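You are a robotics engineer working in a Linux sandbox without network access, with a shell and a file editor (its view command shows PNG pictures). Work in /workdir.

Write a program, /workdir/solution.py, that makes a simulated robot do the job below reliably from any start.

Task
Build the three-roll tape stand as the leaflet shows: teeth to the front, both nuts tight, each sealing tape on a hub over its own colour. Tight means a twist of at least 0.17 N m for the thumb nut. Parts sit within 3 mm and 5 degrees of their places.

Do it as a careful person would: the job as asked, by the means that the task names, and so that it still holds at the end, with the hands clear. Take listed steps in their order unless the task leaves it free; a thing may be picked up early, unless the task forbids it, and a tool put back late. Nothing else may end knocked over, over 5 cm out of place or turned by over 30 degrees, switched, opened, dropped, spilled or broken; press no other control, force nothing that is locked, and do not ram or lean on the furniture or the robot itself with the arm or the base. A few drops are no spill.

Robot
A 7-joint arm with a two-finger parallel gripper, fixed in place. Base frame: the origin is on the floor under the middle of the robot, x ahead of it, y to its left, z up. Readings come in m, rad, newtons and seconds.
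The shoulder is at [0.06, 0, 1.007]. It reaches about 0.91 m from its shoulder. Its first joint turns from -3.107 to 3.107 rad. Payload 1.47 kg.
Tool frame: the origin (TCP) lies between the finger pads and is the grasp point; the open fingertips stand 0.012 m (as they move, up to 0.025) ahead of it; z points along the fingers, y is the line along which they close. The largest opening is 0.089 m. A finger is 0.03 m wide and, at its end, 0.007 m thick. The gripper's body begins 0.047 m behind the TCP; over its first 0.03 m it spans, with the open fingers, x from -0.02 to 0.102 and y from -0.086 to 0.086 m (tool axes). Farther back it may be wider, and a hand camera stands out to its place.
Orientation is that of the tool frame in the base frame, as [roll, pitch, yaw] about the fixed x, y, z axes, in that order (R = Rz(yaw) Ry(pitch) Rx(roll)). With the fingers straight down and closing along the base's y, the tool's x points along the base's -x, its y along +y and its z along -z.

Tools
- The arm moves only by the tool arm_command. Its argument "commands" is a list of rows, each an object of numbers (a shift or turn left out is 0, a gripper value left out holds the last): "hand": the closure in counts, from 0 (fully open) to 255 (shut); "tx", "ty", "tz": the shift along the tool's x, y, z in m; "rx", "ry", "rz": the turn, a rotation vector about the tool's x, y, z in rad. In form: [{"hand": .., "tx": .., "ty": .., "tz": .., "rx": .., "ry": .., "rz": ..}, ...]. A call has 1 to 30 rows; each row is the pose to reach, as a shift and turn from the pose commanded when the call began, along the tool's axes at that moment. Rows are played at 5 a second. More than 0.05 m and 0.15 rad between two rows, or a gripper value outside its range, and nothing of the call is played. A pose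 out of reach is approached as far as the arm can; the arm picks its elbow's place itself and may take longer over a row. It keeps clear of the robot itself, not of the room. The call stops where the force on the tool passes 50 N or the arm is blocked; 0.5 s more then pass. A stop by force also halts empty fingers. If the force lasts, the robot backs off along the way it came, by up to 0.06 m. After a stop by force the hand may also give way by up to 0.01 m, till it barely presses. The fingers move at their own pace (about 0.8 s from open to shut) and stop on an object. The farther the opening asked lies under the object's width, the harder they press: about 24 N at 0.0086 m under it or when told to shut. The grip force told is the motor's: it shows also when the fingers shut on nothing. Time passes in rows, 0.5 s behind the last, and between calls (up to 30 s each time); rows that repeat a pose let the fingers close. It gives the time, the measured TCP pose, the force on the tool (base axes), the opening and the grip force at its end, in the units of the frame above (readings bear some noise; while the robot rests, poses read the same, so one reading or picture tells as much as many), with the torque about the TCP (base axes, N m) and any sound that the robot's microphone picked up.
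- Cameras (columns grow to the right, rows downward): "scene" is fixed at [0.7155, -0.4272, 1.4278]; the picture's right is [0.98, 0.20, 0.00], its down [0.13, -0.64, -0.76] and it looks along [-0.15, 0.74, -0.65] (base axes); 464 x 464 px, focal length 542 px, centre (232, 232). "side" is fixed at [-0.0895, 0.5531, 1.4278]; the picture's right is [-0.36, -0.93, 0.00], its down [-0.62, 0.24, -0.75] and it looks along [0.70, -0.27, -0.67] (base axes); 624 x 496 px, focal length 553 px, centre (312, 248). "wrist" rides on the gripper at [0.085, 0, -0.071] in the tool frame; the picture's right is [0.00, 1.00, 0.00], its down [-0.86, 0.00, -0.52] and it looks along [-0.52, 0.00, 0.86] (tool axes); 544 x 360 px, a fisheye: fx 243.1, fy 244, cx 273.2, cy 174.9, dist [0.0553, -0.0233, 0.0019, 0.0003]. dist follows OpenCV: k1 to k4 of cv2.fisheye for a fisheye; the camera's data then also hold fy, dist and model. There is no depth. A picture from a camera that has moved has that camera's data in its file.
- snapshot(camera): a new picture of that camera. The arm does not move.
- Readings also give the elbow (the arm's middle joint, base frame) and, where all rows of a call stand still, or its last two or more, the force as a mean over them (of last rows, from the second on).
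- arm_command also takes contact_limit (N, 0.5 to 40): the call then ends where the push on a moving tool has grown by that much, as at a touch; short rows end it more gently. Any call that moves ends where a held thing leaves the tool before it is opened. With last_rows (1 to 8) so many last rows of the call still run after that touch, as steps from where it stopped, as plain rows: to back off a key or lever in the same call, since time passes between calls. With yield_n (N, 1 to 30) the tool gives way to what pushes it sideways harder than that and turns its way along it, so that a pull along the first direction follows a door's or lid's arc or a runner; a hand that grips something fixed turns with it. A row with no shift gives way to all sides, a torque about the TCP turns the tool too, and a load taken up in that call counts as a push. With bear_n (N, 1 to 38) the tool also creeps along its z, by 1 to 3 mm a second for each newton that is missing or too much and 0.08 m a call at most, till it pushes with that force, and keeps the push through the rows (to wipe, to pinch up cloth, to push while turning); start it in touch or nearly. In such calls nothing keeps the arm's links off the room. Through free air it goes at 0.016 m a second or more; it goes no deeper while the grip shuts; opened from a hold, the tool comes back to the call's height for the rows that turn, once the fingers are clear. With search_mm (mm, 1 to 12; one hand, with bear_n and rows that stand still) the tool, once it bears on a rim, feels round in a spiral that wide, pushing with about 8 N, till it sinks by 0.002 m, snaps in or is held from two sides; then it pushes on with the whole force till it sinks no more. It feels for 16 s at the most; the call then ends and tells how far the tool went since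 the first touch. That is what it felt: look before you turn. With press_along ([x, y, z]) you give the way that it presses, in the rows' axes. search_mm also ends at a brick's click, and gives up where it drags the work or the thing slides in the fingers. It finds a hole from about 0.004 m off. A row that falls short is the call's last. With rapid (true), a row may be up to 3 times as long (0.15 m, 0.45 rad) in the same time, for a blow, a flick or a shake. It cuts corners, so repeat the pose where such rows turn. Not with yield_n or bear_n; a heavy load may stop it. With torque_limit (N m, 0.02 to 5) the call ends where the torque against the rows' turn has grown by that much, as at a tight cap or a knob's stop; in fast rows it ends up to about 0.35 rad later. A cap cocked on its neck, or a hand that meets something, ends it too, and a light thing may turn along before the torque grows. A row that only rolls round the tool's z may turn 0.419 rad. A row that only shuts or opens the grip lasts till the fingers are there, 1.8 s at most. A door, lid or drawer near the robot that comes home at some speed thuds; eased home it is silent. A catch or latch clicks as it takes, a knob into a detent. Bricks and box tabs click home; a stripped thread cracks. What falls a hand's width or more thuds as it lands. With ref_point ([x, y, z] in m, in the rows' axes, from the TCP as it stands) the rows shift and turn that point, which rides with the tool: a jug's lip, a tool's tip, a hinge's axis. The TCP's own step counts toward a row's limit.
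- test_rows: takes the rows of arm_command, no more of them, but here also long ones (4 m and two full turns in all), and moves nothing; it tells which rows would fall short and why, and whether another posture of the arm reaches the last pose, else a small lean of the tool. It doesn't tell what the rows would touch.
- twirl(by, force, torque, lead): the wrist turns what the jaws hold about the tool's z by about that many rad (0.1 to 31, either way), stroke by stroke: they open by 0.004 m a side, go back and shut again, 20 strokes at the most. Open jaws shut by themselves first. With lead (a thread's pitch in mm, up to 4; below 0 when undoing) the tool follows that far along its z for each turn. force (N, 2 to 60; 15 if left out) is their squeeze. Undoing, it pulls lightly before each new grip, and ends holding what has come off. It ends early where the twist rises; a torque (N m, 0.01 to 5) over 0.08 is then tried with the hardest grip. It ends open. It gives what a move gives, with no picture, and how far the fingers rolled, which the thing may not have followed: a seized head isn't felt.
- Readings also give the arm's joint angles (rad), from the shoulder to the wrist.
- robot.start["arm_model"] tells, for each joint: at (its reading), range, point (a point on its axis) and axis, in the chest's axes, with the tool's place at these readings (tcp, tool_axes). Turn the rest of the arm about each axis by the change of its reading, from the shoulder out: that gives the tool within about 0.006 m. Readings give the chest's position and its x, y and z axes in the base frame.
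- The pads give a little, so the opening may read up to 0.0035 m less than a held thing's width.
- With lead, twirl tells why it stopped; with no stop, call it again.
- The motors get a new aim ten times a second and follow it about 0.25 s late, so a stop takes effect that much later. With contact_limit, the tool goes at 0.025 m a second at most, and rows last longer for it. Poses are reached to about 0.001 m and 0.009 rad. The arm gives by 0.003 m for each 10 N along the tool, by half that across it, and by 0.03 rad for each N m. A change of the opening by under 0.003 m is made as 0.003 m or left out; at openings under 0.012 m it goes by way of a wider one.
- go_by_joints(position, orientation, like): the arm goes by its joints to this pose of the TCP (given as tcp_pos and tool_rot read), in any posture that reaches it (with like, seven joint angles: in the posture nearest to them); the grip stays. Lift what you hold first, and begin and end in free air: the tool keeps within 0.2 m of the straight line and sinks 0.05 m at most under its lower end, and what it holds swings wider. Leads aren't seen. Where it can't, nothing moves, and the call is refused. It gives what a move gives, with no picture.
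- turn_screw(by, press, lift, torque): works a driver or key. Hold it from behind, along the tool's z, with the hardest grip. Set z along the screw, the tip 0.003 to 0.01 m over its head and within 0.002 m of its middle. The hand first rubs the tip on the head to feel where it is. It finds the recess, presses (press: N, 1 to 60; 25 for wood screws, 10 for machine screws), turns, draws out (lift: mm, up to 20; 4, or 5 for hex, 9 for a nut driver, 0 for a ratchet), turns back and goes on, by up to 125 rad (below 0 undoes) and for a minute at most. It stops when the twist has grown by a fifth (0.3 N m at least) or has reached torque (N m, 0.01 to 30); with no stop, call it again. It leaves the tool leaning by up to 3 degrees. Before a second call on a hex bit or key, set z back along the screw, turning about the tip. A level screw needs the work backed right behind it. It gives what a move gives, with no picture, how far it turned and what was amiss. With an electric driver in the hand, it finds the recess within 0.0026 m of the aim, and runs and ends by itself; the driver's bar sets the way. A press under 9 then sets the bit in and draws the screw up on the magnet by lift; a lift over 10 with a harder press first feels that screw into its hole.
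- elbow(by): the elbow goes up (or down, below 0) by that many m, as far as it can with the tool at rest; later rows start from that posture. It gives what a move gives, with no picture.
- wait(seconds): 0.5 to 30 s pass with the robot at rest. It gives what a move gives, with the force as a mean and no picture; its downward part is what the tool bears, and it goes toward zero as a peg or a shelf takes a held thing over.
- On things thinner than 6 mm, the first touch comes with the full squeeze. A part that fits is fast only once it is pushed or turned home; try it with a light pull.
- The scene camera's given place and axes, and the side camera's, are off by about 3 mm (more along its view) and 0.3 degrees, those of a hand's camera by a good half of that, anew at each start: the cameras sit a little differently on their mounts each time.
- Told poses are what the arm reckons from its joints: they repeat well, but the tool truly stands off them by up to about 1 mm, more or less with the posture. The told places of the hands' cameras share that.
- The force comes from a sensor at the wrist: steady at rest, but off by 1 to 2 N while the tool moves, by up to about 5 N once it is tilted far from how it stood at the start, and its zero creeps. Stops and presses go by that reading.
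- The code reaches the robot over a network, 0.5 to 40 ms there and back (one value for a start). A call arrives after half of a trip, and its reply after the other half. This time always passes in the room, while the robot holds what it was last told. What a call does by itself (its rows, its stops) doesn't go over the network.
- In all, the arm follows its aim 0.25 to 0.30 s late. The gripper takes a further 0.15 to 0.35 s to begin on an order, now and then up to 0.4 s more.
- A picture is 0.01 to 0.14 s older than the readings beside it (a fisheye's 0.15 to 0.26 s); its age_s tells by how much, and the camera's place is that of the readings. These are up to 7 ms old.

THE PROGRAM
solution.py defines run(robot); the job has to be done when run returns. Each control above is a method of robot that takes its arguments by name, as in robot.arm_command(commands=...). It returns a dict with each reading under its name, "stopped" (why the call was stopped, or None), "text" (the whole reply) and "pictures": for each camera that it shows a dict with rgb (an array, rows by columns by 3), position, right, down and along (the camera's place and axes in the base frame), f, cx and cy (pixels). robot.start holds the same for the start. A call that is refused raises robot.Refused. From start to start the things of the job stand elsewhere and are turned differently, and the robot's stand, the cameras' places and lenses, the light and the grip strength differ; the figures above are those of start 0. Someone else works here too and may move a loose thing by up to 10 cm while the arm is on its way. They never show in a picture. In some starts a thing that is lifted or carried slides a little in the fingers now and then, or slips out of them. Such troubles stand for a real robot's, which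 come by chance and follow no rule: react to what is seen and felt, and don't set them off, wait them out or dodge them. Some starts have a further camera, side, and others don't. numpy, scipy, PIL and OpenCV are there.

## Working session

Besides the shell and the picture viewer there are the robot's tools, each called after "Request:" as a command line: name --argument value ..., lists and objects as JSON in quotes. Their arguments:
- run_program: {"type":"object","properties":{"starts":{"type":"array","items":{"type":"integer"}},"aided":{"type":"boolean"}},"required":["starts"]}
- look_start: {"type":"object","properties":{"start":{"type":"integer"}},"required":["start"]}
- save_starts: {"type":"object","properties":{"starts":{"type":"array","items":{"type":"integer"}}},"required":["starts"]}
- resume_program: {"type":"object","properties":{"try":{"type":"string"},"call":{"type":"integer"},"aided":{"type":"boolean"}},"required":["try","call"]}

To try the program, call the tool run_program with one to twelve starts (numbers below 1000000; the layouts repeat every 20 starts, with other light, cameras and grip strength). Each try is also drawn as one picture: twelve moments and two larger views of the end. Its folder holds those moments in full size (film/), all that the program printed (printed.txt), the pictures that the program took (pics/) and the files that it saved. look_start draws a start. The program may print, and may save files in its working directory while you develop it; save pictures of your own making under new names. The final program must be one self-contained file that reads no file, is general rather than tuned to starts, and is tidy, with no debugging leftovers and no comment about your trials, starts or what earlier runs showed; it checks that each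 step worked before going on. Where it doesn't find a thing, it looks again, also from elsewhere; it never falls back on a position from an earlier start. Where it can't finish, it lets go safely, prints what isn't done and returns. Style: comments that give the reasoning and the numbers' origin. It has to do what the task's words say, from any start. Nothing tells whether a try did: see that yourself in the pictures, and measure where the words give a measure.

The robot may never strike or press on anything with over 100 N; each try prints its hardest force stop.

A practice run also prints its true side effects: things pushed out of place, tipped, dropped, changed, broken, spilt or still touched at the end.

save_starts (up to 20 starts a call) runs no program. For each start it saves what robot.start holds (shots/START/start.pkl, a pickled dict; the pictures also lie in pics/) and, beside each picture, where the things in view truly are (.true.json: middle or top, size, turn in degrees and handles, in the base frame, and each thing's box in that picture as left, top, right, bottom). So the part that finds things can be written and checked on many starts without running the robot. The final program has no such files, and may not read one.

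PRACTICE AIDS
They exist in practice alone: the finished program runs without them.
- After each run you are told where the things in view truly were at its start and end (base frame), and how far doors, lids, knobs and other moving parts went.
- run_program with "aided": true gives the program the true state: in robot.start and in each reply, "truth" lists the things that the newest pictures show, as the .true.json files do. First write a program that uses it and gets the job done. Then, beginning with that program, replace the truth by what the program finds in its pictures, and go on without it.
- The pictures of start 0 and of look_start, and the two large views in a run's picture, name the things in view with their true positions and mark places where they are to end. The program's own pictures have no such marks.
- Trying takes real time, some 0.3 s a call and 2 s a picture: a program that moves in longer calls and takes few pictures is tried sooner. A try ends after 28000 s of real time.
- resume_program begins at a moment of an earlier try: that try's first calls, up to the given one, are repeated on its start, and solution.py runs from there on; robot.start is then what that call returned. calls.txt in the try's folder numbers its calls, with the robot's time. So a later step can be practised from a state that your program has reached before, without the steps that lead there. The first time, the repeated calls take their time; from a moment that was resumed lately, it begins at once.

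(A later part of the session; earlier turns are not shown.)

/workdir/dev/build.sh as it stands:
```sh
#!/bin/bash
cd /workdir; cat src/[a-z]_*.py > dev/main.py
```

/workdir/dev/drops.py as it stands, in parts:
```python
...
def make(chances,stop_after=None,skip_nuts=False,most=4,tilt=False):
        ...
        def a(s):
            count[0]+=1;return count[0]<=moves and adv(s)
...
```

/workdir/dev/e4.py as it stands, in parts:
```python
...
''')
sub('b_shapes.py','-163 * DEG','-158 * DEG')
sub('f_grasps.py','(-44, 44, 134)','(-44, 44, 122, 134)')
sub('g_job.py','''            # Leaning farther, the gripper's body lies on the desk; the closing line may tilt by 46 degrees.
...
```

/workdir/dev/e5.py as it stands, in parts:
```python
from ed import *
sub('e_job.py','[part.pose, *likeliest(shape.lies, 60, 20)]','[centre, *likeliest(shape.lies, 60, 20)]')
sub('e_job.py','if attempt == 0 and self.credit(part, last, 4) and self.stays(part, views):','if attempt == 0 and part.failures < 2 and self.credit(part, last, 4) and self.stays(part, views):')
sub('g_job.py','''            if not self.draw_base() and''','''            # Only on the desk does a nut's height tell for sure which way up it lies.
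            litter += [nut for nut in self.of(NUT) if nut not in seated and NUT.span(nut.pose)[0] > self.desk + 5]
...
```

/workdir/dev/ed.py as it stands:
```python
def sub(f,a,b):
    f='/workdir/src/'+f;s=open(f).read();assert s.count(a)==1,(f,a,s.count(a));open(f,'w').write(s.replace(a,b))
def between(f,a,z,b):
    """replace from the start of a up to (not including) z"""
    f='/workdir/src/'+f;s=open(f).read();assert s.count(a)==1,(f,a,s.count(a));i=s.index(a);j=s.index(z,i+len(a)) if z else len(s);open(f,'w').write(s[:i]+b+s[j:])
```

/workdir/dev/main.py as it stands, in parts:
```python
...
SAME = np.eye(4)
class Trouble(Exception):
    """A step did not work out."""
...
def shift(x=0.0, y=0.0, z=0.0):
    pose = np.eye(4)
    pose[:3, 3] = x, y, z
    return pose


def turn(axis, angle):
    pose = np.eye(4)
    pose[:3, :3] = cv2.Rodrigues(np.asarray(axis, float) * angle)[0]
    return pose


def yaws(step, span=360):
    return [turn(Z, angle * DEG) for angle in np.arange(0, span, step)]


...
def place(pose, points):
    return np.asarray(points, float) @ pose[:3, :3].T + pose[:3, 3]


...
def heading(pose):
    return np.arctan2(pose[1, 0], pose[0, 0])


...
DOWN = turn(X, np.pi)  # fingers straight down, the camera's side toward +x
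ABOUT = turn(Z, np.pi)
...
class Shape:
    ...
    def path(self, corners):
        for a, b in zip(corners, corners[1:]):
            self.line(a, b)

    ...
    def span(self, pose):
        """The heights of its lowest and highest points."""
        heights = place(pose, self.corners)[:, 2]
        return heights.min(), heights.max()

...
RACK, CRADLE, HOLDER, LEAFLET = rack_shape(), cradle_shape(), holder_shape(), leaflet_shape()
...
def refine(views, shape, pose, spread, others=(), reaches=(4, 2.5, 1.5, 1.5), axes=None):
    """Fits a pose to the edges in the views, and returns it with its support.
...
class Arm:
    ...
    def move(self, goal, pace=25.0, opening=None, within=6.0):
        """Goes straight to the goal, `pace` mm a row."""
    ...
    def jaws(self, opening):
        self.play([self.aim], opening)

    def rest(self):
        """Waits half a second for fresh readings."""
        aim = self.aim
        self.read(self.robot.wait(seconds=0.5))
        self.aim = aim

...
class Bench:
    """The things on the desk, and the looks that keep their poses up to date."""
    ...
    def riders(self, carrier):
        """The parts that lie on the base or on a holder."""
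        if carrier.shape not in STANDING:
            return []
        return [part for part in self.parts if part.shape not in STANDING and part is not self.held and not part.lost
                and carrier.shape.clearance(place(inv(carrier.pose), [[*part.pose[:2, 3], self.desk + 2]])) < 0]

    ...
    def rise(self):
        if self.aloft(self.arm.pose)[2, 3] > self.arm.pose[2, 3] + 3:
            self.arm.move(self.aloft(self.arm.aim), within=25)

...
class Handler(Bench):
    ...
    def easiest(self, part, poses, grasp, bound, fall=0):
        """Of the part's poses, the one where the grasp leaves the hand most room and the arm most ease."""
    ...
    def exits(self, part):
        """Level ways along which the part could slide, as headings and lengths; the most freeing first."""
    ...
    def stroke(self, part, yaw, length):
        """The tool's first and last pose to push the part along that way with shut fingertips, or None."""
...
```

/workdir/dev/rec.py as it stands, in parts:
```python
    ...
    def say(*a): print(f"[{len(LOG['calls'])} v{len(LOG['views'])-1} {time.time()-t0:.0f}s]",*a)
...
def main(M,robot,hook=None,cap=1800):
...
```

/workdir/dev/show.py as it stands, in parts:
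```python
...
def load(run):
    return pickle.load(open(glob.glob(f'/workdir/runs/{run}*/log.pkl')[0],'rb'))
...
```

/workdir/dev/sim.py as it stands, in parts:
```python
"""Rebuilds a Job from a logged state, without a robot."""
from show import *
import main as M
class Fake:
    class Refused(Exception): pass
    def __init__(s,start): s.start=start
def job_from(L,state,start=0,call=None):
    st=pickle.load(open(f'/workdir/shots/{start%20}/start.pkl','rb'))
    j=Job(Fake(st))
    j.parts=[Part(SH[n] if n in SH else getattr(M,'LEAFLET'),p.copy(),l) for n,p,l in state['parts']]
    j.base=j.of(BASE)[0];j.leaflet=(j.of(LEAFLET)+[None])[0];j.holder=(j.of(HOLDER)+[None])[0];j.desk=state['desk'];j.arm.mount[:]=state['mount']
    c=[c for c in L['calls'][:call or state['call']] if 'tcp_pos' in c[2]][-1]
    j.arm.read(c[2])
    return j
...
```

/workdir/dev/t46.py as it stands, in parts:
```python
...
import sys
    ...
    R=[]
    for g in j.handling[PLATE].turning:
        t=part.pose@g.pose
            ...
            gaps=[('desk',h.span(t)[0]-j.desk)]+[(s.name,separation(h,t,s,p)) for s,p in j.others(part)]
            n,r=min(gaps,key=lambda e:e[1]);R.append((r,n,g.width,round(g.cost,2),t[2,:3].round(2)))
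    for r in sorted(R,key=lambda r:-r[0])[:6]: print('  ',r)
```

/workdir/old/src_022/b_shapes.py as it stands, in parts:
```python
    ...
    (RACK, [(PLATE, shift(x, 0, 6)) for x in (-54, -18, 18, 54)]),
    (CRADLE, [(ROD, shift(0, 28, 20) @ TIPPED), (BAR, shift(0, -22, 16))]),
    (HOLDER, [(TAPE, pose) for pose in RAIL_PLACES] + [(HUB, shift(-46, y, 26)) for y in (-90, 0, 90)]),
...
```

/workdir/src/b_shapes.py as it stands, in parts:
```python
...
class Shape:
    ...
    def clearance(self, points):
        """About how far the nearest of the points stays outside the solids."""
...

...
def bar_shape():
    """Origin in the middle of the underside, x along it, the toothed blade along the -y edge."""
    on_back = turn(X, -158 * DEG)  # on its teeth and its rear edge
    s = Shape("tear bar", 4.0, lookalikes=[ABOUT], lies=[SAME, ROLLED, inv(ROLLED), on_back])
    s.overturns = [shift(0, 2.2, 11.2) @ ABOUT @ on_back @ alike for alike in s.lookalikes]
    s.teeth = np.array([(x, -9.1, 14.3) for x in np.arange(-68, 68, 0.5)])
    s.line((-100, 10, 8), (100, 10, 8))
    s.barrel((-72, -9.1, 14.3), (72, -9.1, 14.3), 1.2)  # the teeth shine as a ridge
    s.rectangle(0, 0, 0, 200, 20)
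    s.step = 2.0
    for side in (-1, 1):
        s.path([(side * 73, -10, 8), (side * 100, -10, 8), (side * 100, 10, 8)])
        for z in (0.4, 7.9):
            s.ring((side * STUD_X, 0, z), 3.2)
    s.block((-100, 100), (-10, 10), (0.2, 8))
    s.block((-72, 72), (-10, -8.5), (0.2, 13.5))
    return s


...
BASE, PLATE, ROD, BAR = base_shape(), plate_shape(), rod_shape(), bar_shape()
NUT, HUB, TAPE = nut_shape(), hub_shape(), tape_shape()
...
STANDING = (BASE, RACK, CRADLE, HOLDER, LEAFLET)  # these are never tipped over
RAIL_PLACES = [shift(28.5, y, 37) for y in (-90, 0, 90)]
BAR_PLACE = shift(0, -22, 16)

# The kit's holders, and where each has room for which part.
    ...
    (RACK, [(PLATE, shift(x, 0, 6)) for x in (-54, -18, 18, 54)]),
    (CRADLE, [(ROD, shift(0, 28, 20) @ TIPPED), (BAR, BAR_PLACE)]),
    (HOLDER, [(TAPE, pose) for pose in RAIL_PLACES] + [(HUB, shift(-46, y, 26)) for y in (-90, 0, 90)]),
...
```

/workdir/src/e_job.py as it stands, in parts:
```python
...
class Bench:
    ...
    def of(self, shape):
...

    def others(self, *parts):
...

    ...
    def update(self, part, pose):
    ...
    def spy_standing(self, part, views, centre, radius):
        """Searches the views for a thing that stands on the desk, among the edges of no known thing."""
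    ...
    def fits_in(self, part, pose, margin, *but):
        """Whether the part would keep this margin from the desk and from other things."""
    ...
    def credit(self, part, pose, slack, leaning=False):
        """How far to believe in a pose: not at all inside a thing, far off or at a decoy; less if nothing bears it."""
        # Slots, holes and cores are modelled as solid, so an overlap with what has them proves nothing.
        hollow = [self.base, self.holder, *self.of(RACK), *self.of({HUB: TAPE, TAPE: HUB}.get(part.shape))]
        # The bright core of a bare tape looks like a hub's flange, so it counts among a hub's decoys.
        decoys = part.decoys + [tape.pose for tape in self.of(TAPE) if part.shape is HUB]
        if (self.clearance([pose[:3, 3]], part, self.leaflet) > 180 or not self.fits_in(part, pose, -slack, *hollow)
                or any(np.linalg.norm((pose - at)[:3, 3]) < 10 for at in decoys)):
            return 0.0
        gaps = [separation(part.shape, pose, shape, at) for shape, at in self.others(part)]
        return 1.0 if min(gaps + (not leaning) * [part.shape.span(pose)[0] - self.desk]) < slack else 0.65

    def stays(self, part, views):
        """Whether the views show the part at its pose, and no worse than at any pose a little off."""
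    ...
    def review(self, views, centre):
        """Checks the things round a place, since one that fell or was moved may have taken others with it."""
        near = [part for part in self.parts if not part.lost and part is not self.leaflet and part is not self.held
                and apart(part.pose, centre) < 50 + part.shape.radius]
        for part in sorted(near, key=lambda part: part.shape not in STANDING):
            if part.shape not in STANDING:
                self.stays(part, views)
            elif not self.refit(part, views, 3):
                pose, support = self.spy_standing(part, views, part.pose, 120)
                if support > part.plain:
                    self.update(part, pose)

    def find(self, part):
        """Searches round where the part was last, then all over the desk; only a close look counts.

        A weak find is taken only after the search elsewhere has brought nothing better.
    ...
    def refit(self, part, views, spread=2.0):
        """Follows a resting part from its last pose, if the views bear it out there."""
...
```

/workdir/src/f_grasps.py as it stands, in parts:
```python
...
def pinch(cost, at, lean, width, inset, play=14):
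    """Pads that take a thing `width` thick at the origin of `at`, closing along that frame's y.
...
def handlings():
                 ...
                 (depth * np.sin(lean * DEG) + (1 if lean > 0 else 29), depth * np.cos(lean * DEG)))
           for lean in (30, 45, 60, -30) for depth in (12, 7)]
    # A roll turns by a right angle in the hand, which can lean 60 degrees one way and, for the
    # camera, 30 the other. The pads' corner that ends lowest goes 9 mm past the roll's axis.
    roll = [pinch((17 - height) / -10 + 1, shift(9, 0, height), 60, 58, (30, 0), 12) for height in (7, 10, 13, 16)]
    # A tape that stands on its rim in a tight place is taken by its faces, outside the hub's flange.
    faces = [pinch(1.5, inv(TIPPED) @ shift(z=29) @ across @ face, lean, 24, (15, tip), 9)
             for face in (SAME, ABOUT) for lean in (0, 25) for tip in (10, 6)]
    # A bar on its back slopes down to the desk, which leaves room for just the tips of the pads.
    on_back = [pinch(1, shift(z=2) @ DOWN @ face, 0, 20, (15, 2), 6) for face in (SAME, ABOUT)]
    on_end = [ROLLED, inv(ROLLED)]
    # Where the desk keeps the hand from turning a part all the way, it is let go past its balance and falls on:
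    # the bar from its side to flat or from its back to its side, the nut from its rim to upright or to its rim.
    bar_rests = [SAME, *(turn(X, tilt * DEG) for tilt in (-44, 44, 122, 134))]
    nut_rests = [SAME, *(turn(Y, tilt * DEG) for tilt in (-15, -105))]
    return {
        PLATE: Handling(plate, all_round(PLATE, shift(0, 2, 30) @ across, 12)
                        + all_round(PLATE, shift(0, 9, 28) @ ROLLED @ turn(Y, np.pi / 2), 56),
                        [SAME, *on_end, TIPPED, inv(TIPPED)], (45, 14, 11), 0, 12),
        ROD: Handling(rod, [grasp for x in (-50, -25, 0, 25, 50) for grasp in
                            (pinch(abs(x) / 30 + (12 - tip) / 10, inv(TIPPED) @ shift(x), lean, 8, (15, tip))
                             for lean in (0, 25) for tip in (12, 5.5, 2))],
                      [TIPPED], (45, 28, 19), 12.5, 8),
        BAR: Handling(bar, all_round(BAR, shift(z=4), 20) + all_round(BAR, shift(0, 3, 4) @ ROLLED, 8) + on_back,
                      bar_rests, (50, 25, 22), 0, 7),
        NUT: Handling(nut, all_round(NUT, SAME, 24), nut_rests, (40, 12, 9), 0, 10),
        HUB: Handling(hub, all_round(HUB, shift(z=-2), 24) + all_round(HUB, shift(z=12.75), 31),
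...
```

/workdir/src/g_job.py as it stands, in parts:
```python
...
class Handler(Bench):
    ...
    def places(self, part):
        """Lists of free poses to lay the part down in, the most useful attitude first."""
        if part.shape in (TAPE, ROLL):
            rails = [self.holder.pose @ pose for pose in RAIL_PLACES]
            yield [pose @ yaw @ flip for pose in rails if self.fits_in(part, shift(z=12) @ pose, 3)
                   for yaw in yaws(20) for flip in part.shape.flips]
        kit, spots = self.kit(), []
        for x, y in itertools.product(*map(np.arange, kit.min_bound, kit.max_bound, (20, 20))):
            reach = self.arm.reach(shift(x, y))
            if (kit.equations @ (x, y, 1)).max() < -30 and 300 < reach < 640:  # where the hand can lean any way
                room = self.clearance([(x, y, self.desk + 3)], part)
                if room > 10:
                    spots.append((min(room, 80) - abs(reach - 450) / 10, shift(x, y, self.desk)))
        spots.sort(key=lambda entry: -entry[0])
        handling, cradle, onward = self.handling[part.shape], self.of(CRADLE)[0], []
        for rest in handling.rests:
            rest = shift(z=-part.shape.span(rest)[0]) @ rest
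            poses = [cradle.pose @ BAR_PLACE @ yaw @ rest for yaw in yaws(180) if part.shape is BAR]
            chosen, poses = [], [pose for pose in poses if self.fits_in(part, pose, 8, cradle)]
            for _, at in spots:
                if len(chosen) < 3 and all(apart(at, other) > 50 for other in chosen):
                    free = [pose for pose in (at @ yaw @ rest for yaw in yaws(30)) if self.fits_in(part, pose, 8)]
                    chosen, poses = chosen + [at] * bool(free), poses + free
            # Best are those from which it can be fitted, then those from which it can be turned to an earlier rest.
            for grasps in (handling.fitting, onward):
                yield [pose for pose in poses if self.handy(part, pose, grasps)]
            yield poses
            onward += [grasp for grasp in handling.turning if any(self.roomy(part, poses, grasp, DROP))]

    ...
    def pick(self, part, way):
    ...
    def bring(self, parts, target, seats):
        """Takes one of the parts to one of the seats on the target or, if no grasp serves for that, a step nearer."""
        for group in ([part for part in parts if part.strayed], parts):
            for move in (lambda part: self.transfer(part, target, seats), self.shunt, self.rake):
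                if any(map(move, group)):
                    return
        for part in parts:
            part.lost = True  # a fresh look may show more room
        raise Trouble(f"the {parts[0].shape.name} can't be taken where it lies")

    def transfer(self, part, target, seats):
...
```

```bash
cd /workdir/dev && export OMP_NUM_THREADS=1 && python - <<'E'
from ed import *
sub('b_shapes.py','''    s.overturns = [shift(0, 2.2, 11.2) @ ABOUT @ on_back @ alike for alike in s.lookalikes]
''','''    s.overturns = [over @ alike for over in (shift(z=8) @ DOWN, shift(0, 2.2, 11.2) @ ABOUT @ on_back)
                   for alike in s.lookalikes]
''')
sub('f_grasps.py','''    # A bar on its back slopes''','''    # A fallen plate may show no more than the top 4 mm of its edges, and that only toward one end.
    fallen = [pinch(1 + abs(y) / 40 + (8 - tip) / 8, shift(0, y, width / 2) @ side @ shift(z=6) @ face, 0,
                    width, (15, tip), 7)
              for y, width in ((-52, 44), (-40, 44), (9, 56), (38, 56), (55, 56))
              for side in (TIPPED, inv(TIPPED)) for face in (across, inv(across)) for tip in (8, 4)]
    # A bar on its back slopes''')
sub('f_grasps.py','''@ turn(Y, np.pi / 2), 56),
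''','''@ TIPPED, 56) + fallen,
''')
sub('e_job.py','''        if (self.clearance([pose[:3, 3]], part, self.leaflet) > 180 or not self.fits_in(part, pose, -slack, *hollow)
''','''        middle = [place(pose, part.shape.corners.mean(0))]
        if (not -slack - 1 < self.clearance(middle, part, self.leaflet, *self.of(TAPE)) < 180
                or not self.fits_in(part, pose, -slack, *hollow)
''')
sub('e_job.py','''        # Slots, holes and cores are modelled as solid, so an overlap with what has them proves nothing.
''','''        # Slots, holes and cores are modelled as solid, so an overlap with what has them counts only at the middle.
''')
sub('e_job.py','''            if part.shape not in STANDING:
                self.stays(part, views)
            elif not self.refit(part, views, 3):
                pose, support = self.spy_standing(part, views, part.pose, 120)
                if support > part.plain:
                    self.update(part, pose)
''','''            if part.shape not in STANDING:
                self.stays(part, views)
                continue
            # Pushed along its long edges, a holder still fits its old pose fairly well; so it is searched for anyway.
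            old, new = (refine(views, part.shape, pose, (3, 3, 1, 0, 0, 0.03), self.others(part))
                        for pose in (part.pose, self.spy_standing(part, views, part.pose, 120)[0]))
            pose, support = new if new[1] > 1.1 * old[1] else old
            if support > part.plain:
                self.update(part, pose)
''')
sub('g_job.py','''            poses = [cradle.pose @ BAR_PLACE @ yaw @ rest for yaw in yaws(180) if part.shape is BAR]
''','''            poses = [cradle.pose @ shift(0, -5, 16) @ yaw @ rest for yaw in yaws(180) if part.shape is BAR]
''')
sub('b_shapes.py','''BAR_PLACE = shift(0, -22, 16)
''','')
sub('b_shapes.py','''(BAR, BAR_PLACE)''','''(BAR, shift(0, -22, 16))''')
E
cd /workdir && sh dev/build.sh && cd dev && python t46.py; python - <<'E'
from sim import *
g=handlings()[PLATE].turning[-40:]
for x in g[:8]: print(x.cost,x.pose[:3,3].round(1),x.pose[:3,1].round(),x.pose[:3,2].round())
E
```

```text
[397. 503. 742.] [ 0.88 -0.    0.48]
   (np.float64(-2.8752481844986804), 'plate rack', 56, 0.33, array([ 0.62,  0.48, -0.62]))
   (np.float64(-3.7793227162347875), 'plate rack', 56, 0.0, array([-0.  , -0.48, -0.88]))
   (np.float64(-3.779322716234816), 'plate rack', 56, 0.0, array([ 0.  ,  0.48, -0.88]))
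   (np.float64(-4.459745599491114), 'plate rack', 56, 0.58, array([ 0.44,  0.48, -0.76]))
   (np.float64(-4.459745599491164), 'plate rack', 56, 0.58, array([-0.44, -0.48, -0.76]))
   (np.float64(-4.47929892228202), 'plate rack', 56, 0.33, array([-0.44, -0.48, -0.76]))
[423. 467. 757.] [-0.92  0.   -0.39]
   (np.float64(-3.655120421306295), 'cheek plate', 56, 0.71, array([-0.24,  0.39, -0.89]))
   (np.float64(-3.6551204213063784), 'cheek plate', 56, 0.71, array([ 0.24, -0.39, -0.89]))
   (np.float64(-4.426202742263442), 'cheek plate', 56, 0.71, array([ 0.46, -0.39, -0.8 ]))
   (np.float64(-4.426202742263499), 'cheek plate', 56, 0.71, array([-0.46,  0.39, -0.8 ]))
   (np.float64(-4.579959367430746), 'cheek plate', 56, 1.23, array([-0.  ,  0.39, -0.92]))
   (np.float64(-4.579959367430824), 'cheek plate', 56, 1.23, array([ 0.  , -0.39, -0.92]))
2.3 [ 22. -52.  22.] [ 0. -0. -1.] [-1. -0. -0.]
2.8 [ 26. -52.  22.] [ 0. -0. -1.] [-1. -0. -0.]
2.3 [ 22. -52.  22.] [ 0. -0.  1.] [-1. -0.  0.]
2.8 [ 26. -52.  22.] [ 0. -0.  1.] [-1. -0.  0.]
2.3 [-22. -52.  22.] [-0. -0.  1.] [ 1. -0.  0.]
2.8 [-26. -52.  22.] [-0. -0.  1.] [ 1. -0.  0.]
2.3 [-22. -52.  22.] [-0. -0. -1.] [ 1. -0. -0.]
2.8 [-26. -52.  22.] [-0. -0. -1.] [ 1. -0. -0.]
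```

```bash
cd /workdir/dev && export OMP_NUM_THREADS=1 && sed 's/\.turning:/.turning[-40:]:/; s/\[:6\]/[:20:2]/; s/R.append((r,n,/R.append((round(float(r),1),n,g.pose[:3,3].round(),/' t46.py > t46b.py && python t46b.py
```

```text
[397. 503. 742.] [ 0.88 -0.    0.48]
   (-5.0, 'plate rack', array([ 26., -52.,  22.]), 44, 2.8, array([-0.  , -0.48, -0.88]))
   (-5.0, 'plate rack', array([ 26., -40.,  22.]), 44, 2.5, array([ 0.  ,  0.48, -0.88]))
   (-5.0, 'plate rack', array([24.,  9., 28.]), 56, 1.73, array([ 0.  ,  0.48, -0.88]))
   (-5.1, 'plate rack', array([24., 38., 28.]), 56, 2.45, array([ 0.  ,  0.48, -0.88]))
   (-5.1, 'plate rack', array([24., 55., 28.]), 56, 2.88, array([ 0.  ,  0.48, -0.88]))
   (-5.4, 'plate rack', array([20., 38., 28.]), 56, 1.95, array([ 0.  ,  0.48, -0.88]))
   (-5.4, 'plate rack', array([20., 55., 28.]), 56, 2.38, array([ 0.  ,  0.48, -0.88]))
   (-5.5, 'plate rack', array([20.,  9., 28.]), 56, 1.23, array([-0.  , -0.48, -0.88]))
   (-5.6, 'plate rack', array([ 22., -40.,  22.]), 44, 2.0, array([-0.  , -0.48, -0.88]))
   (-10.8, 'leaflet', array([ 26., -52.,  22.]), 44, 2.8, array([ 0.  ,  0.48, -0.88]))
[423. 467. 757.] [-0.92  0.   -0.39]
   (-4.6, 'cheek plate', array([-20.,   9.,  28.]), 56, 1.23, array([ 0.  , -0.39, -0.92]))
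   (-5.0, 'cheek plate', array([-26., -40.,  22.]), 44, 2.5, array([ 0.  , -0.39, -0.92]))
   (-5.3, 'cheek plate', array([-24.,   9.,  28.]), 56, 1.73, array([ 0.  , -0.39, -0.92]))
   (-5.4, 'cheek plate', array([-26., -52.,  22.]), 44, 2.8, array([ 0.  , -0.39, -0.92]))
   (-5.6, 'cheek plate', array([-22., -40.,  22.]), 44, 2.0, array([ 0.  , -0.39, -0.92]))
   (-5.7, 'cheek plate', array([-22., -52.,  22.]), 44, 2.3, array([ 0.  , -0.39, -0.92]))
   (-5.9, 'base', array([-20.,  38.,  28.]), 56, 1.95, array([ 0.  , -0.39, -0.92]))
   (-6.5, 'base', array([-24.,  38.,  28.]), 56, 2.45, array([ 0.  , -0.39, -0.92]))
   (-9.2, 'base', array([-20.,  55.,  28.]), 56, 2.38, array([ 0.  , -0.39, -0.92]))
   (-10.1, 'base', array([-24.,  55.,  28.]), 56, 2.88, array([ 0.  , -0.39, -0.92]))
```

```bash
cd /workdir/dev && export OMP_NUM_THREADS=1 && cat > t48.py <<'E'
"""a plate toppled off the rack's end: is there a grasp, or a push?"""
from sim import *
import sys,time
rng=np.random.default_rng(int(sys.argv[1]))
for run in sys.argv[2:]:
    L=load(run);n=int(run.split('start')[1])
    for trial in range(4):
        st=[s for s in L['states'] if not any(l for _,_,l in s['parts'])];j=job_from(L,st[min(1,len(st)-1)],n)
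        rack=j.of(RACK)[0];P=j.riders(rack);part=P[0]
        for q in P[1:]: j.parts.remove(q)
        for _ in range(200):
            side=rng.choice([-1,1]);lie=[TIPPED,inv(TIPPED)][(side<0)]
            pose=rack.pose@shift(side*(73+rng.uniform(0,12)),rng.uniform(-25,25),6)@turn(Z,rng.normal()*.12)@lie@[SAME,ABOUT][rng.integers(2)]
            if j.fits_in(part,pose,0): break
        else: continue
        part.pose=pose;t=time.time();res='NONE'
        G=j.handling[PLATE].turning
        S=[g for g in G if j.easiest(part,[pose],g,30)[0] is not None]
        if S: res='grasp %d best cost %.1f'%(len(S),min(g.cost for g in S))
        else:
            E=j.exits(part)[:60];res='NONE exits %d'%len(E)
            for k,(yaw,length) in enumerate(E):
                if j.stroke(part,yaw,length): res='push #%d len %d dir %.0f'%(k,length,np.degrees(heading(inv(rack.pose)@yaw)));break
        print(run,side,place(inv(rack.pose),pose[:3,3]).round(),res,'%.0fs'%(time.time()-t),flush=True)
E
(python t48.py 0 040_start147 040_start140 040_start141 040_start143 040_start148 > /tmp/a.txt & python t48.py 1 040_start152 040_start154 040_start155 040_start159 038_start126 > /tmp/b.txt; wait); cat /tmp/a.txt /tmp/b.txt
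```

```text
Traceback (most recent call last):
  File "/workdir/dev/t48.py", line 12, in <module>
    side=rng.choice([-1,1]);lie=[TIPPED,inv(TIPPED)][(side<0)]
                                ~~~~~~~~~~~~~~~~~~~~^^^^^^^^^^
TypeError: list indices must be integers or slices, not numpy.bool
Traceback (most recent call last):
  File "/workdir/dev/t48.py", line 12, in <module>
    side=rng.choice([-1,1]);lie=[TIPPED,inv(TIPPED)][(side<0)]
                                ~~~~~~~~~~~~~~~~~~~~^^^^^^^^^^
TypeError: list indices must be integers or slices, not numpy.bool
```

```bash
cd /workdir/dev && export OMP_NUM_THREADS=1 && sed -i 's/\[(side<0)\]/[int(side<0)]/' t48.py && (python t48.py 0 040_start147 040_start140 040_start141 040_start143 040_start148 > /tmp/a.txt & python t48.py 1 040_start152 040_start154 040_start155 040_start159 038_start126 > /tmp/b.txt; wait); cat /tmp/a.txt /tmp/b.txt
```

```text
040_start147 1 [ 76. -23.   6.] push #4 len 60 dir 81 1s
040_start147 -1 [-84.   5.   6.] grasp 12 best cost 0.7 0s
040_start147 1 [84. 16.  6.] grasp 24 best cost 0.6 0s
040_start147 -1 [-79. -10.   6.] grasp 8 best cost 2.0 0s
040_start140 -1 [-78.  25.   6.] grasp 4 best cost 2.4 0s
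040_start140 -1 [-81.   9.   6.] grasp 4 best cost 2.4 0s
040_start140 1 [82.  1.  6.] grasp 8 best cost 2.0 0s
040_start140 -1 [-84.  22.   6.] grasp 12 best cost 0.6 0s
040_start141 -1 [-83.  14.   6.] grasp 8 best cost 2.0 0s
040_start141 1 [ 83. -13.   6.] push #0 len 60 dir 85 0s
040_start141 1 [ 75. -20.   6.] push #0 len 20 dir 87 0s
040_start141 -1 [-84.  -0.   6.] grasp 14 best cost 0.6 1s
040_start143 1 [85. 22.  6.] grasp 26 best cost 0.6 0s
040_start143 1 [79.  1.  6.] grasp 4 best cost 2.3 0s
040_start143 -1 [-82.  11.   6.] grasp 8 best cost 1.9 0s
040_start143 1 [83. 24.  6.] grasp 21 best cost 0.6 0s
040_start148 -1 [-85.  19.   6.] grasp 18 best cost 0.6 0s
040_start148 1 [82.  6.  6.] grasp 8 best cost 2.0 0s
040_start148 1 [78. 23.  6.] grasp 4 best cost 2.3 0s
040_start148 -1 [-76.   4.   6.] push #0 len 20 dir -94 0s
040_start152 -1 [-84. -18.   6.] grasp 21 best cost 0.6 0s
040_start152 -1 [-78.  16.   6.] push #0 len 40 dir -96 0s
040_start152 1 [ 82. -10.   6.] grasp 8 best cost 2.0 0s
040_start152 1 [ 78. -15.   6.] push #0 len 60 dir 78 0s
040_start154 -1 [-82.   6.   6.] grasp 8 best cost 2.0 0s
040_start154 -1 [-79.  -2.   6.] push #6 len 20 dir 91 1s
040_start154 -1 [-83.   5.   6.] grasp 31 best cost 0.6 1s
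040_start154 -1 [-79.   1.   6.] push #8 len 20 dir 90 1s
040_start155 -1 [-83.   9.   6.] grasp 19 best cost 0.6 0s
040_start155 -1 [-83.  19.   6.] grasp 18 best cost 0.6 0s
040_start155 -1 [-76. -14.   6.] push #0 len 60 dir 102 0s
040_start155 -1 [-78.   4.   6.] push #7 len 40 dir 102 1s
040_start159 -1 [-84.  16.   6.] grasp 22 best cost 0.6 1s
040_start159 1 [78. 18.  6.] push #5 len 60 dir -81 2s
040_start159 1 [82. 10.  6.] grasp 12 best cost 1.2 0s
040_start159 -1 [-77.  -9.   6.] push #5 len 40 dir -102 1s
038_start126 -1 [-82.  15.   6.] grasp 12 best cost 1.2 0s
038_start126 -1 [-79.  24.   6.] push #0 len 60 dir -104 0s
038_start126 -1 [-77.  25.   6.] push #0 len 60 dir -100 0s
038_start126 -1 [-80.  15.   6.] push #0 len 40 dir -99 0s
```

```bash
cd /workdir/dev && export OMP_NUM_THREADS=1 && python - <<'E'
from ed import *
sub('g_job.py','''            for move in (lambda part: self.transfer(part, target, seats), self.shunt, self.rake):
                if any(map(move, group)):
                    return
''','''            # What lies lowest bears the others and is caught in no slot, so it is the first to be pushed.
            lowest = sorted(group, key=lambda part: part.shape.span(part.pose)[0] + 4 * part.failures)
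            if (any(self.transfer(part, target, seats) for part in group)
                    or any(map(self.shunt, group)) or any(map(self.rake, lowest))):
                return
''')
E
cat >> drops.py <<'E'
def lifts(chances,stop_after=None,most=3,skip_nuts=False):
    """Lets go during the lift that follows a grip."""
    def hook(M,say):
        make({},stop_after,skip_nuts)(M,say)
        rng=np.random.default_rng(int(time.time()*1000)%2**31+os.getpid());done=[];pick=M.Handler.pick;rise=M.Bench.rise;armed=[]
        def p(s,part,way):
            armed[:]=[part] if part not in done and len(done)<most and rng.random()<chances.get(part.shape.name,0) else []
            try: return pick(s,part,way)
            finally: armed.clear()
        def r(s):
            if armed and s.held is armed[0]:
                done.append(armed.pop());a=s.arm;h=rng.uniform(15,75)
                a.move(M.shift(*rng.normal(0,1.0,2),h)@a.aim@M.turn(M.X,rng.normal(0,.03)))
                a.jaws(s.grasp.width+6);a.rest();a.jaws(0);say('DROP',s.held.shape.name,'h %.0f'%(h+15))
                rise(s);raise M.Trouble('dropped on purpose')
            rise(s)
        M.Handler.pick=p;M.Bench.rise=r
    return hook
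E
cd /workdir && sh dev/build.sh && cat > solution.py <<'E'
import sys; sys.path.insert(0,'/workdir/dev')
import rec,main,drops
def run(robot): rec.main(main,robot,drops.lifts({'cheek plate':1},stop_after=['plate'],most=4),cap=2400)
E
```

```text
(no output)
```

Request:
run_program --starts '[160,161,163,164,167,169,171,173]' --aided true

```text
start 160: the program ran to its end; ended at 1598 s after 669 calls; force stops 0; side effects: none; picture: runs/041_start160/film.png
truly, at the start (base frame, m): tape stand base middle [0.629, 0.269, 0.769], turned 118.0 degrees; cheek plate middle [0.418, 0.555, 0.764], turned -36.0 degrees; cheek plate middle [0.447, 0.534, 0.764], turned -36.0 degrees; cheek plate middle [0.476, 0.513, 0.764], turned 144.0 degrees; cheek plate middle [0.505, 0.492, 0.764], turned -36.0 degrees; sealing tape middle [0.778, 0.061, 0.767], turned -51.0 degrees; roll hub middle [0.661, 0.062, 0.756], turned -51.0 degrees; sealing tape middle [0.847, 0.118, 0.767], turned -51.0 degrees; roll hub middle [0.731, 0.118, 0.756], turned -51.0 degrees; sealing tape middle [0.708, 0.004, 0.767], turned -51.0 degrees; roll hub middle [0.801, 0.175, 0.756], turned -51.0 degrees; guide rod middle [0.353, 0.419, 0.75], turned -39.0 degrees; tear bar middle [0.321, 0.38, 0.754], turned -39.0 degrees; thumb nut middle [0.419, 0.197, 0.737], turned -133.0 degrees; thumb nut middle [0.599, 0.084, 0.737], turned -1.0 degrees; bar holder middle [0.335, 0.397, 0.74], turned -39.0 degrees
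truly, at the end (base frame, m): tape stand base middle [0.629, 0.269, 0.769], turned 118.0 degrees; cheek plate middle [0.659, 0.214, 0.772], turned 119.0 degrees; cheek plate middle [0.638, 0.251, 0.772], turned 118.0 degrees; cheek plate middle [0.349, 0.577, 0.756], turned 130.0 degrees; cheek plate middle [0.377, 0.539, 0.746], turned 130.0 degrees; sealing tape middle [0.778, 0.061, 0.767], turned -51.0 degrees; roll hub middle [0.661, 0.062, 0.756], turned -51.0 degrees; sealing tape middle [0.847, 0.118, 0.767], turned -51.0 degrees; roll hub middle [0.731, 0.118, 0.756], turned -51.0 degrees; sealing tape middle [0.708, 0.004, 0.767], turned -51.0 degrees; roll hub middle [0.801, 0.175, 0.756], turned -51.0 degrees; guide rod middle [0.353, 0.419, 0.75], turned -39.0 degrees; tear bar middle [0.321, 0.38, 0.754], turned -39.0 degrees; thumb nut middle [0.419, 0.197, 0.737], turned -133.0 degrees; thumb nut middle [0.599, 0.084, 0.737], turned -1.0 degrees; cheek holder middle [0.325, 0.605, 0.737], turned -50.0 degrees
truly, parts that move: teal mailer right inner wall turns from 90 (shut) to 0 (open) degrees: 0 at the start, 0 to 0 on the way, 0 at the end
FAILED TimeoutError('real time cap')
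TimeoutError: real time cap

start 161: the program ran to its end; ended at 725 s after 394 calls; force stops 0; side effects: none; picture: runs/041_start161/film.png
truly, at the start (base frame, m): tape stand base middle [0.532, 0.342, 0.769], turned 149.0 degrees; cheek plate middle [0.345, 0.602, 0.764], turned -53.0 degrees; cheek plate middle [0.366, 0.573, 0.764], turned -53.0 degrees; cheek plate middle [0.388, 0.544, 0.764], turned 127.0 degrees; cheek plate middle [0.409, 0.515, 0.764], turned -53.0 degrees; sealing tape middle [0.686, 0.123, 0.767], turned -48.0 degrees; roll hub middle [0.57, 0.119, 0.756], turned -48.0 degrees; sealing tape middle [0.753, 0.183, 0.767], turned -48.0 degrees; roll hub middle [0.637, 0.179, 0.756], turned -48.0 degrees; sealing tape middle [0.619, 0.064, 0.767], turned -48.0 degrees; roll hub middle [0.704, 0.239, 0.756], turned -48.0 degrees; guide rod middle [0.253, 0.454, 0.75], turned -41.0 degrees; tear bar middle [0.221, 0.417, 0.754], turned -41.0 degrees; thumb nut middle [0.439, 0.243, 0.737], turned 179.0 degrees; thumb nut middle [0.374, 0.211, 0.737], turned -76.0 degrees; roll holder middle [0.668, 0.144, 0.742], turned -48.0 degrees
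truly, at the end (base frame, m): tape stand base middle [0.532, 0.342, 0.769], turned 149.0 degrees; cheek plate middle [0.586, 0.31, 0.772], turned 149.0 degrees; cheek plate middle [0.55, 0.331, 0.772], turned 149.0 degrees; cheek plate middle [0.515, 0.353, 0.772], turned 149.0 degrees; cheek plate middle [0.478, 0.374, 0.772], turned 149.0 degrees; sealing tape middle [0.686, 0.123, 0.767], turned -48.0 degrees; roll hub middle [0.57, 0.119, 0.756], turned -48.0 degrees; sealing tape middle [0.753, 0.183, 0.767], turned -48.0 degrees; roll hub middle [0.637, 0.179, 0.756], turned -48.0 degrees; sealing tape middle [0.619, 0.064, 0.767], turned -48.0 degrees; roll hub middle [0.704, 0.239, 0.756], turned -48.0 degrees; guide rod middle [0.253, 0.454, 0.75], turned -41.0 degrees; tear bar middle [0.221, 0.417, 0.754], turned -41.0 degrees; thumb nut middle [0.439, 0.243, 0.737], turned 179.0 degrees; thumb nut middle [0.374, 0.211, 0.737], turned -76.0 degrees; tape stand leaflet middle [0.72, 0.529, 0.863], turned -38.0 degrees
The tape stand is built.

start 163: the program ran to its end; ended at 837 s after 495 calls; force stops 0; side effects: none; picture: runs/041_start163/film.png
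truly, at the start (base frame, m): tape stand base middle [0.504, -0.159, 0.769], turned -15.0 degrees; cheek plate middle [0.531, 0.169, 0.764], turned -89.0 degrees; cheek plate middle [0.532, 0.133, 0.764], turned -89.0 degrees; cheek plate middle [0.533, 0.097, 0.764], turned 91.0 degrees; cheek plate middle [0.534, 0.061, 0.764], turned -89.0 degrees; sealing tape middle [0.43, -0.429, 0.767], turned -86.0 degrees; roll hub middle [0.335, -0.361, 0.756], turned -86.0 degrees; sealing tape middle [0.52, -0.424, 0.767], turned -86.0 degrees; roll hub middle [0.425, -0.355, 0.756], turned -86.0 degrees; sealing tape middle [0.34, -0.435, 0.767], turned -86.0 degrees; roll hub middle [0.515, -0.35, 0.756], turned -86.0 degrees; guide rod middle [0.35, 0.114, 0.75], turned -91.0 degrees; tear bar middle [0.3, 0.114, 0.754], turned -91.0 degrees; thumb nut middle [0.327, -0.151, 0.737], turned -135.0 degrees; thumb nut middle [0.297, -0.201, 0.737], turned -124.0 degrees; cheek holder middle [0.532, 0.115, 0.737], turned -89.0 degrees
truly, at the end (base frame, m): tape stand base middle [0.504, -0.159, 0.769], turned -15.0 degrees; cheek plate middle [0.444, -0.142, 0.772], turned -15.0 degrees; cheek plate middle [0.484, -0.153, 0.772], turned -15.0 degrees; cheek plate middle [0.525, -0.165, 0.772], turned -15.0 degrees; cheek plate middle [0.565, -0.175, 0.772], turned -15.0 degrees; sealing tape middle [0.43, -0.429, 0.767], turned -86.0 degrees; roll hub middle [0.335, -0.361, 0.756], turned -86.0 degrees; sealing tape middle [0.52, -0.424, 0.767], turned -86.0 degrees; roll hub middle [0.425, -0.355, 0.756], turned -86.0 degrees; sealing tape middle [0.34, -0.435, 0.767], turned -86.0 degrees; roll hub middle [0.515, -0.35, 0.756], turned -86.0 degrees; guide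 rod middle [0.35, 0.114, 0.75], turned -91.0 degrees; tear bar middle [0.3, 0.114, 0.754], turned -91.0 degrees; thumb nut middle [0.327, -0.151, 0.737], turned -135.0 degrees; thumb nut middle [0.297, -0.201, 0.737], turned -124.0 degrees; tape stand leaflet middle [0.785, -0.098, 0.863], turned -84.0 degrees
truly, parts that move: teal mailer right inner wall turns from 90 (shut) to 0 (open) degrees: 0 at the start, 0 to 0 on the way, 0 at the end
The tape stand is built.

start 164: the program ran to its end; ended at 905 s after 546 calls; force stops 0; side effects: none; picture: runs/041_start164/film.png
truly, at the start (base frame, m): tape stand base middle [0.554, 0.472, 0.769], turned -123.0 degrees; cheek plate middle [0.335, 0.681, 0.764], turned -37.0 degrees; cheek plate middle [0.363, 0.659, 0.764], turned -37.0 degrees; cheek plate middle [0.392, 0.638, 0.764], turned 143.0 degrees; cheek plate middle [0.421, 0.616, 0.764], turned -37.0 degrees; sealing tape middle [0.722, 0.182, 0.767], turned -42.0 degrees; roll hub middle [0.606, 0.165, 0.756], turned -42.0 degrees; sealing tape middle [0.782, 0.249, 0.767], turned -42.0 degrees; roll hub middle [0.667, 0.232, 0.756], turned -42.0 degrees; sealing tape middle [0.661, 0.115, 0.767], turned -42.0 degrees; roll hub middle [0.727, 0.299, 0.756], turned -42.0 degrees; guide rod middle [0.294, 0.532, 0.75], turned -50.0 degrees; tear bar middle [0.256, 0.501, 0.754], turned -50.0 degrees; thumb nut middle [0.404, 0.376, 0.737], turned 77.0 degrees; thumb nut middle [0.616, 0.35, 0.737], turned -32.0 degrees; roll holder middle [0.701, 0.201, 0.742], turned -42.0 degrees
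truly, at the end (base frame, m): tape stand base middle [0.517, 0.395, 0.769], turned -108.0 degrees; cheek plate middle [0.537, 0.455, 0.772], turned -108.0 degrees; cheek plate middle [0.524, 0.415, 0.772], turned -108.0 degrees; cheek plate middle [0.511, 0.375, 0.772], turned -108.0 degrees; cheek plate middle [0.498, 0.335, 0.772], turned -108.0 degrees; sealing tape middle [0.722, 0.182, 0.767], turned -42.0 degrees; roll hub middle [0.606, 0.165, 0.756], turned -42.0 degrees; sealing tape middle [0.782, 0.249, 0.767], turned -42.0 degrees; roll hub middle [0.667, 0.232, 0.756], turned -42.0 degrees; sealing tape middle [0.661, 0.115, 0.767], turned -42.0 degrees; roll hub middle [0.727, 0.299, 0.756], turned -42.0 degrees; guide rod middle [0.294, 0.532, 0.75], turned -50.0 degrees; tear bar middle [0.256, 0.501, 0.754], turned -50.0 degrees; thumb nut middle [0.404, 0.376, 0.737], turned 77.0 degrees; thumb nut middle [0.616, 0.35, 0.737], turned -32.0 degrees; roll holder middle [0.701, 0.201, 0.742], turned -42.0 degrees
The tape stand is built.

start 167: the program ran to its end; ended at 781 s after 406 calls; force stops 0; side effects: none; picture: runs/041_start167/film.png
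truly, at the start (base frame, m): tape stand base middle [0.562, 0.301, 0.769], turned 132.0 degrees; cheek plate middle [0.362, 0.558, 0.764], turned -56.0 degrees; cheek plate middle [0.382, 0.528, 0.764], turned -56.0 degrees; cheek plate middle [0.403, 0.498, 0.764], turned 124.0 degrees; cheek plate middle [0.423, 0.469, 0.764], turned -56.0 degrees; sealing tape middle [0.7, 0.08, 0.767], turned -45.0 degrees; roll hub middle [0.584, 0.069, 0.756], turned -45.0 degrees; sealing tape middle [0.764, 0.143, 0.767], turned -45.0 degrees; roll hub middle [0.648, 0.132, 0.756], turned -45.0 degrees; sealing tape middle [0.636, 0.016, 0.767], turned -45.0 degrees; roll hub middle [0.711, 0.196, 0.756], turned -45.0 degrees; guide rod middle [0.296, 0.398, 0.75], turned -46.0 degrees; tear bar middle [0.261, 0.364, 0.754], turned -46.0 degrees; thumb nut middle [0.462, 0.218, 0.737], turned -163.0 degrees; thumb nut middle [0.409, 0.166, 0.737], turned -14.0 degrees; bar holder middle [0.276, 0.379, 0.74], turned -46.0 degrees
truly, at the end (base frame, m): tape stand base middle [0.562, 0.301, 0.769], turned 132.0 degrees; cheek plate middle [0.604, 0.255, 0.772], turned 132.0 degrees; cheek plate middle [0.576, 0.286, 0.772], turned 133.0 degrees; cheek plate middle [0.52, 0.348, 0.772], turned 132.0 degrees; cheek plate middle [0.548, 0.317, 0.772], turned 132.0 degrees; sealing tape middle [0.7, 0.08, 0.767], turned -45.0 degrees; roll hub middle [0.584, 0.069, 0.756], turned -45.0 degrees; sealing tape middle [0.764, 0.143, 0.767], turned -45.0 degrees; roll hub middle [0.648, 0.132, 0.756], turned -45.0 degrees; sealing tape middle [0.636, 0.016, 0.767], turned -45.0 degrees; roll hub middle [0.711, 0.196, 0.756], turned -45.0 degrees; guide rod middle [0.296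, 0.398, 0.75], turned -46.0 degrees; tear bar middle [0.261, 0.364, 0.754], turned -46.0 degrees; thumb nut middle [0.462, 0.218, 0.737], turned -163.0 degrees; thumb nut middle [0.409, 0.166, 0.737], turned -14.0 degrees; tape stand leaflet middle [0.676, 0.507, 0.863], turned -44.0 degrees
The tape stand is built.

start 169: the program ran to its end; ended at 605 s after 355 calls; force stops 0; side effects: none; picture: runs/041_start169/film.png
truly, at the start (base frame, m): tape stand base middle [0.541, 0.394, 0.769], turned -114.0 degrees; cheek plate middle [0.354, 0.641, 0.764], turned -38.0 degrees; cheek plate middle [0.382, 0.618, 0.764], turned -38.0 degrees; cheek plate middle [0.41, 0.596, 0.764], turned 142.0 degrees; cheek plate middle [0.439, 0.574, 0.764], turned -38.0 degrees; sealing tape middle [0.727, 0.206, 0.767], turned -45.0 degrees; roll hub middle [0.611, 0.195, 0.756], turned -45.0 degrees; sealing tape middle [0.791, 0.27, 0.767], turned -45.0 degrees; roll hub middle [0.675, 0.259, 0.756], turned -45.0 degrees; sealing tape middle [0.663, 0.143, 0.767], turned -45.0 degrees; roll hub middle [0.738, 0.322, 0.756], turned -45.0 degrees; guide rod middle [0.236, 0.498, 0.75], turned -39.0 degrees; tear bar middle [0.205, 0.459, 0.754], turned -39.0 degrees; thumb nut middle [0.394, 0.279, 0.737], turned 119.0 degrees; thumb nut middle [0.46, 0.249, 0.737], turned -39.0 degrees; bar holder middle [0.219, 0.476, 0.74], turned -39.0 degrees
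truly, at the end (base frame, m): tape stand base middle [0.541, 0.394, 0.769], turned -114.0 degrees; cheek plate middle [0.568, 0.451, 0.772], turned -114.0 degrees; cheek plate middle [0.55, 0.413, 0.772], turned -114.0 degrees; cheek plate middle [0.533, 0.375, 0.772], turned -115.0 degrees; cheek plate middle [0.516, 0.337, 0.772], turned -114.0 degrees; sealing tape middle [0.727, 0.206, 0.767], turned -45.0 degrees; roll hub middle [0.611, 0.195, 0.756], turned -45.0 degrees; sealing tape middle [0.791, 0.27, 0.767], turned -45.0 degrees; roll hub middle [0.675, 0.259, 0.756], turned -45.0 degrees; sealing tape middle [0.663, 0.143, 0.767], turned -45.0 degrees; roll hub middle [0.738, 0.322, 0.756], turned -45.0 degrees; guide rod middle [0.236, 0.498, 0.75], turned -39.0 degrees; tear bar middle [0.205, 0.459, 0.754], turned -39.0 degrees; thumb nut middle [0.394, 0.279, 0.737], turned 119.0 degrees; thumb nut middle [0.46, 0.249, 0.737], turned -39.0 degrees; tape stand leaflet middle [0.753, 0.552, 0.863], turned -48.0 degrees
The tape stand is built.

start 171: the program ran to its end; ended at 1050 s after 615 calls; force stops 0; side effects: none; picture: runs/041_start171/film.png
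truly, at the start (base frame, m): tape stand base middle [0.509, -0.191, 0.769], turned 128.0 degrees; cheek plate middle [0.567, 0.099, 0.764], turned -104.0 degrees; cheek plate middle [0.558, 0.064, 0.764], turned -104.0 degrees; cheek plate middle [0.549, 0.029, 0.764], turned 76.0 degrees; cheek plate middle [0.54, -0.005, 0.764], turned -104.0 degrees; sealing tape middle [0.47, -0.441, 0.767], turned -93.0 degrees; roll hub middle [0.384, -0.362, 0.756], turned -93.0 degrees; sealing tape middle [0.56, -0.446, 0.767], turned -93.0 degrees; roll hub middle [0.474, -0.367, 0.756], turned -93.0 degrees; sealing tape middle [0.38, -0.436, 0.767], turned -93.0 degrees; roll hub middle [0.564, -0.372, 0.756], turned -93.0 degrees; guide rod middle [0.35, 0.094, 0.75], turned -86.0 degrees; tear bar middle [0.301, 0.091, 0.754], turned -86.0 degrees; thumb nut middle [0.309, -0.06, 0.737], turned 130.0 degrees; thumb nut middle [0.353, -0.171, 0.737], turned -21.0 degrees; roll holder middle [0.472, -0.413, 0.742], turned -93.0 degrees
truly, at the end (base frame, m): tape stand base middle [0.509, -0.191, 0.769], turned 128.0 degrees; cheek plate middle [0.548, -0.241, 0.772], turned 129.0 degrees; cheek plate middle [0.521, -0.208, 0.772], turned 128.0 degrees; cheek plate middle [0.496, -0.175, 0.772], turned 129.0 degrees; cheek plate middle [0.47, -0.142, 0.772], turned 128.0 degrees; sealing tape middle [0.47, -0.441, 0.767], turned -93.0 degrees; roll hub middle [0.384, -0.362, 0.756], turned -93.0 degrees; sealing tape middle [0.56, -0.446, 0.767], turned -93.0 degrees; roll hub middle [0.474, -0.367, 0.756], turned -93.0 degrees; sealing tape middle [0.38, -0.436, 0.767], turned -93.0 degrees; roll hub middle [0.564, -0.372, 0.756], turned -93.0 degrees; guide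 rod middle [0.35, 0.094, 0.75], turned -86.0 degrees; tear bar middle [0.301, 0.091, 0.754], turned -86.0 degrees; thumb nut middle [0.309, -0.06, 0.737], turned 130.0 degrees; thumb nut middle [0.353, -0.171, 0.737], turned -21.0 degrees; roll holder middle [0.472, -0.413, 0.742], turned -93.0 degrees
truly, parts that move: teal mailer right inner wall turns from 90 (shut) to 0 (open) degrees: 0 at the start, 0 to 0 on the way, 0 at the end
The tape stand is built.

start 173: the program ran to its end; ended at 1435 s after 503 calls; force stops 0; side effects: none; picture: runs/041_start173/film.png
truly, at the start (base frame, m): tape stand base middle [0.543, 0.347, 0.769], turned 44.0 degrees; cheek plate middle [0.307, 0.552, 0.764], turned -20.0 degrees; cheek plate middle [0.341, 0.54, 0.764], turned -20.0 degrees; cheek plate middle [0.374, 0.528, 0.764], turned 160.0 degrees; cheek plate middle [0.408, 0.516, 0.764], turned -20.0 degrees; sealing tape middle [0.686, 0.097, 0.767], turned -48.0 degrees; roll hub middle [0.569, 0.091, 0.756], turned -48.0 degrees; sealing tape middle [0.752, 0.157, 0.767], turned -48.0 degrees; roll hub middle [0.636, 0.151, 0.756], turned -48.0 degrees; sealing tape middle [0.619, 0.036, 0.767], turned -48.0 degrees; roll hub middle [0.702, 0.212, 0.756], turned -48.0 degrees; guide rod middle [0.226, 0.454, 0.75], turned -42.0 degrees; tear bar middle [0.193, 0.417, 0.754], turned -42.0 degrees; thumb nut middle [0.349, 0.35, 0.737], turned 171.0 degrees; thumb nut middle [0.436, 0.247, 0.737], turned 105.0 degrees
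truly, at the end (base frame, m): tape stand base middle [0.541, 0.316, 0.769], turned 94.0 degrees; cheek plate middle [0.336, 0.602, 0.757], turned -18.0 degrees; cheek plate middle [0.366, 0.592, 0.762], turned -18.0 degrees; cheek plate middle [0.391, 0.581, 0.764], turned 162.0 degrees; cheek plate middle [0.422, 0.57, 0.764], turned -18.0 degrees; sealing tape middle [0.686, 0.097, 0.767], turned -48.0 degrees; roll hub middle [0.569, 0.091, 0.756], turned -48.0 degrees; sealing tape middle [0.752, 0.157, 0.767], turned -48.0 degrees; roll hub middle [0.636, 0.151, 0.756], turned -48.0 degrees; sealing tape middle [0.619, 0.036, 0.767], turned -48.0 degrees; roll hub middle [0.702, 0.212, 0.756], turned -48.0 degrees; guide rod middle [0.226, 0.454, 0.75], turned -42.0 degrees; tear bar middle [0.193, 0.417, 0.754], turned -42.0 degrees; thumb nut middle [0.349, 0.35, 0.737], turned 171.0 degrees; thumb nut middle [0.433, 0.217, 0.737], turned 60.0 degrees; bar holder middle [0.207, 0.433, 0.74], turned -42.0 degrees
FAILED TimeoutError('real time cap')
TimeoutError: real time cap
```

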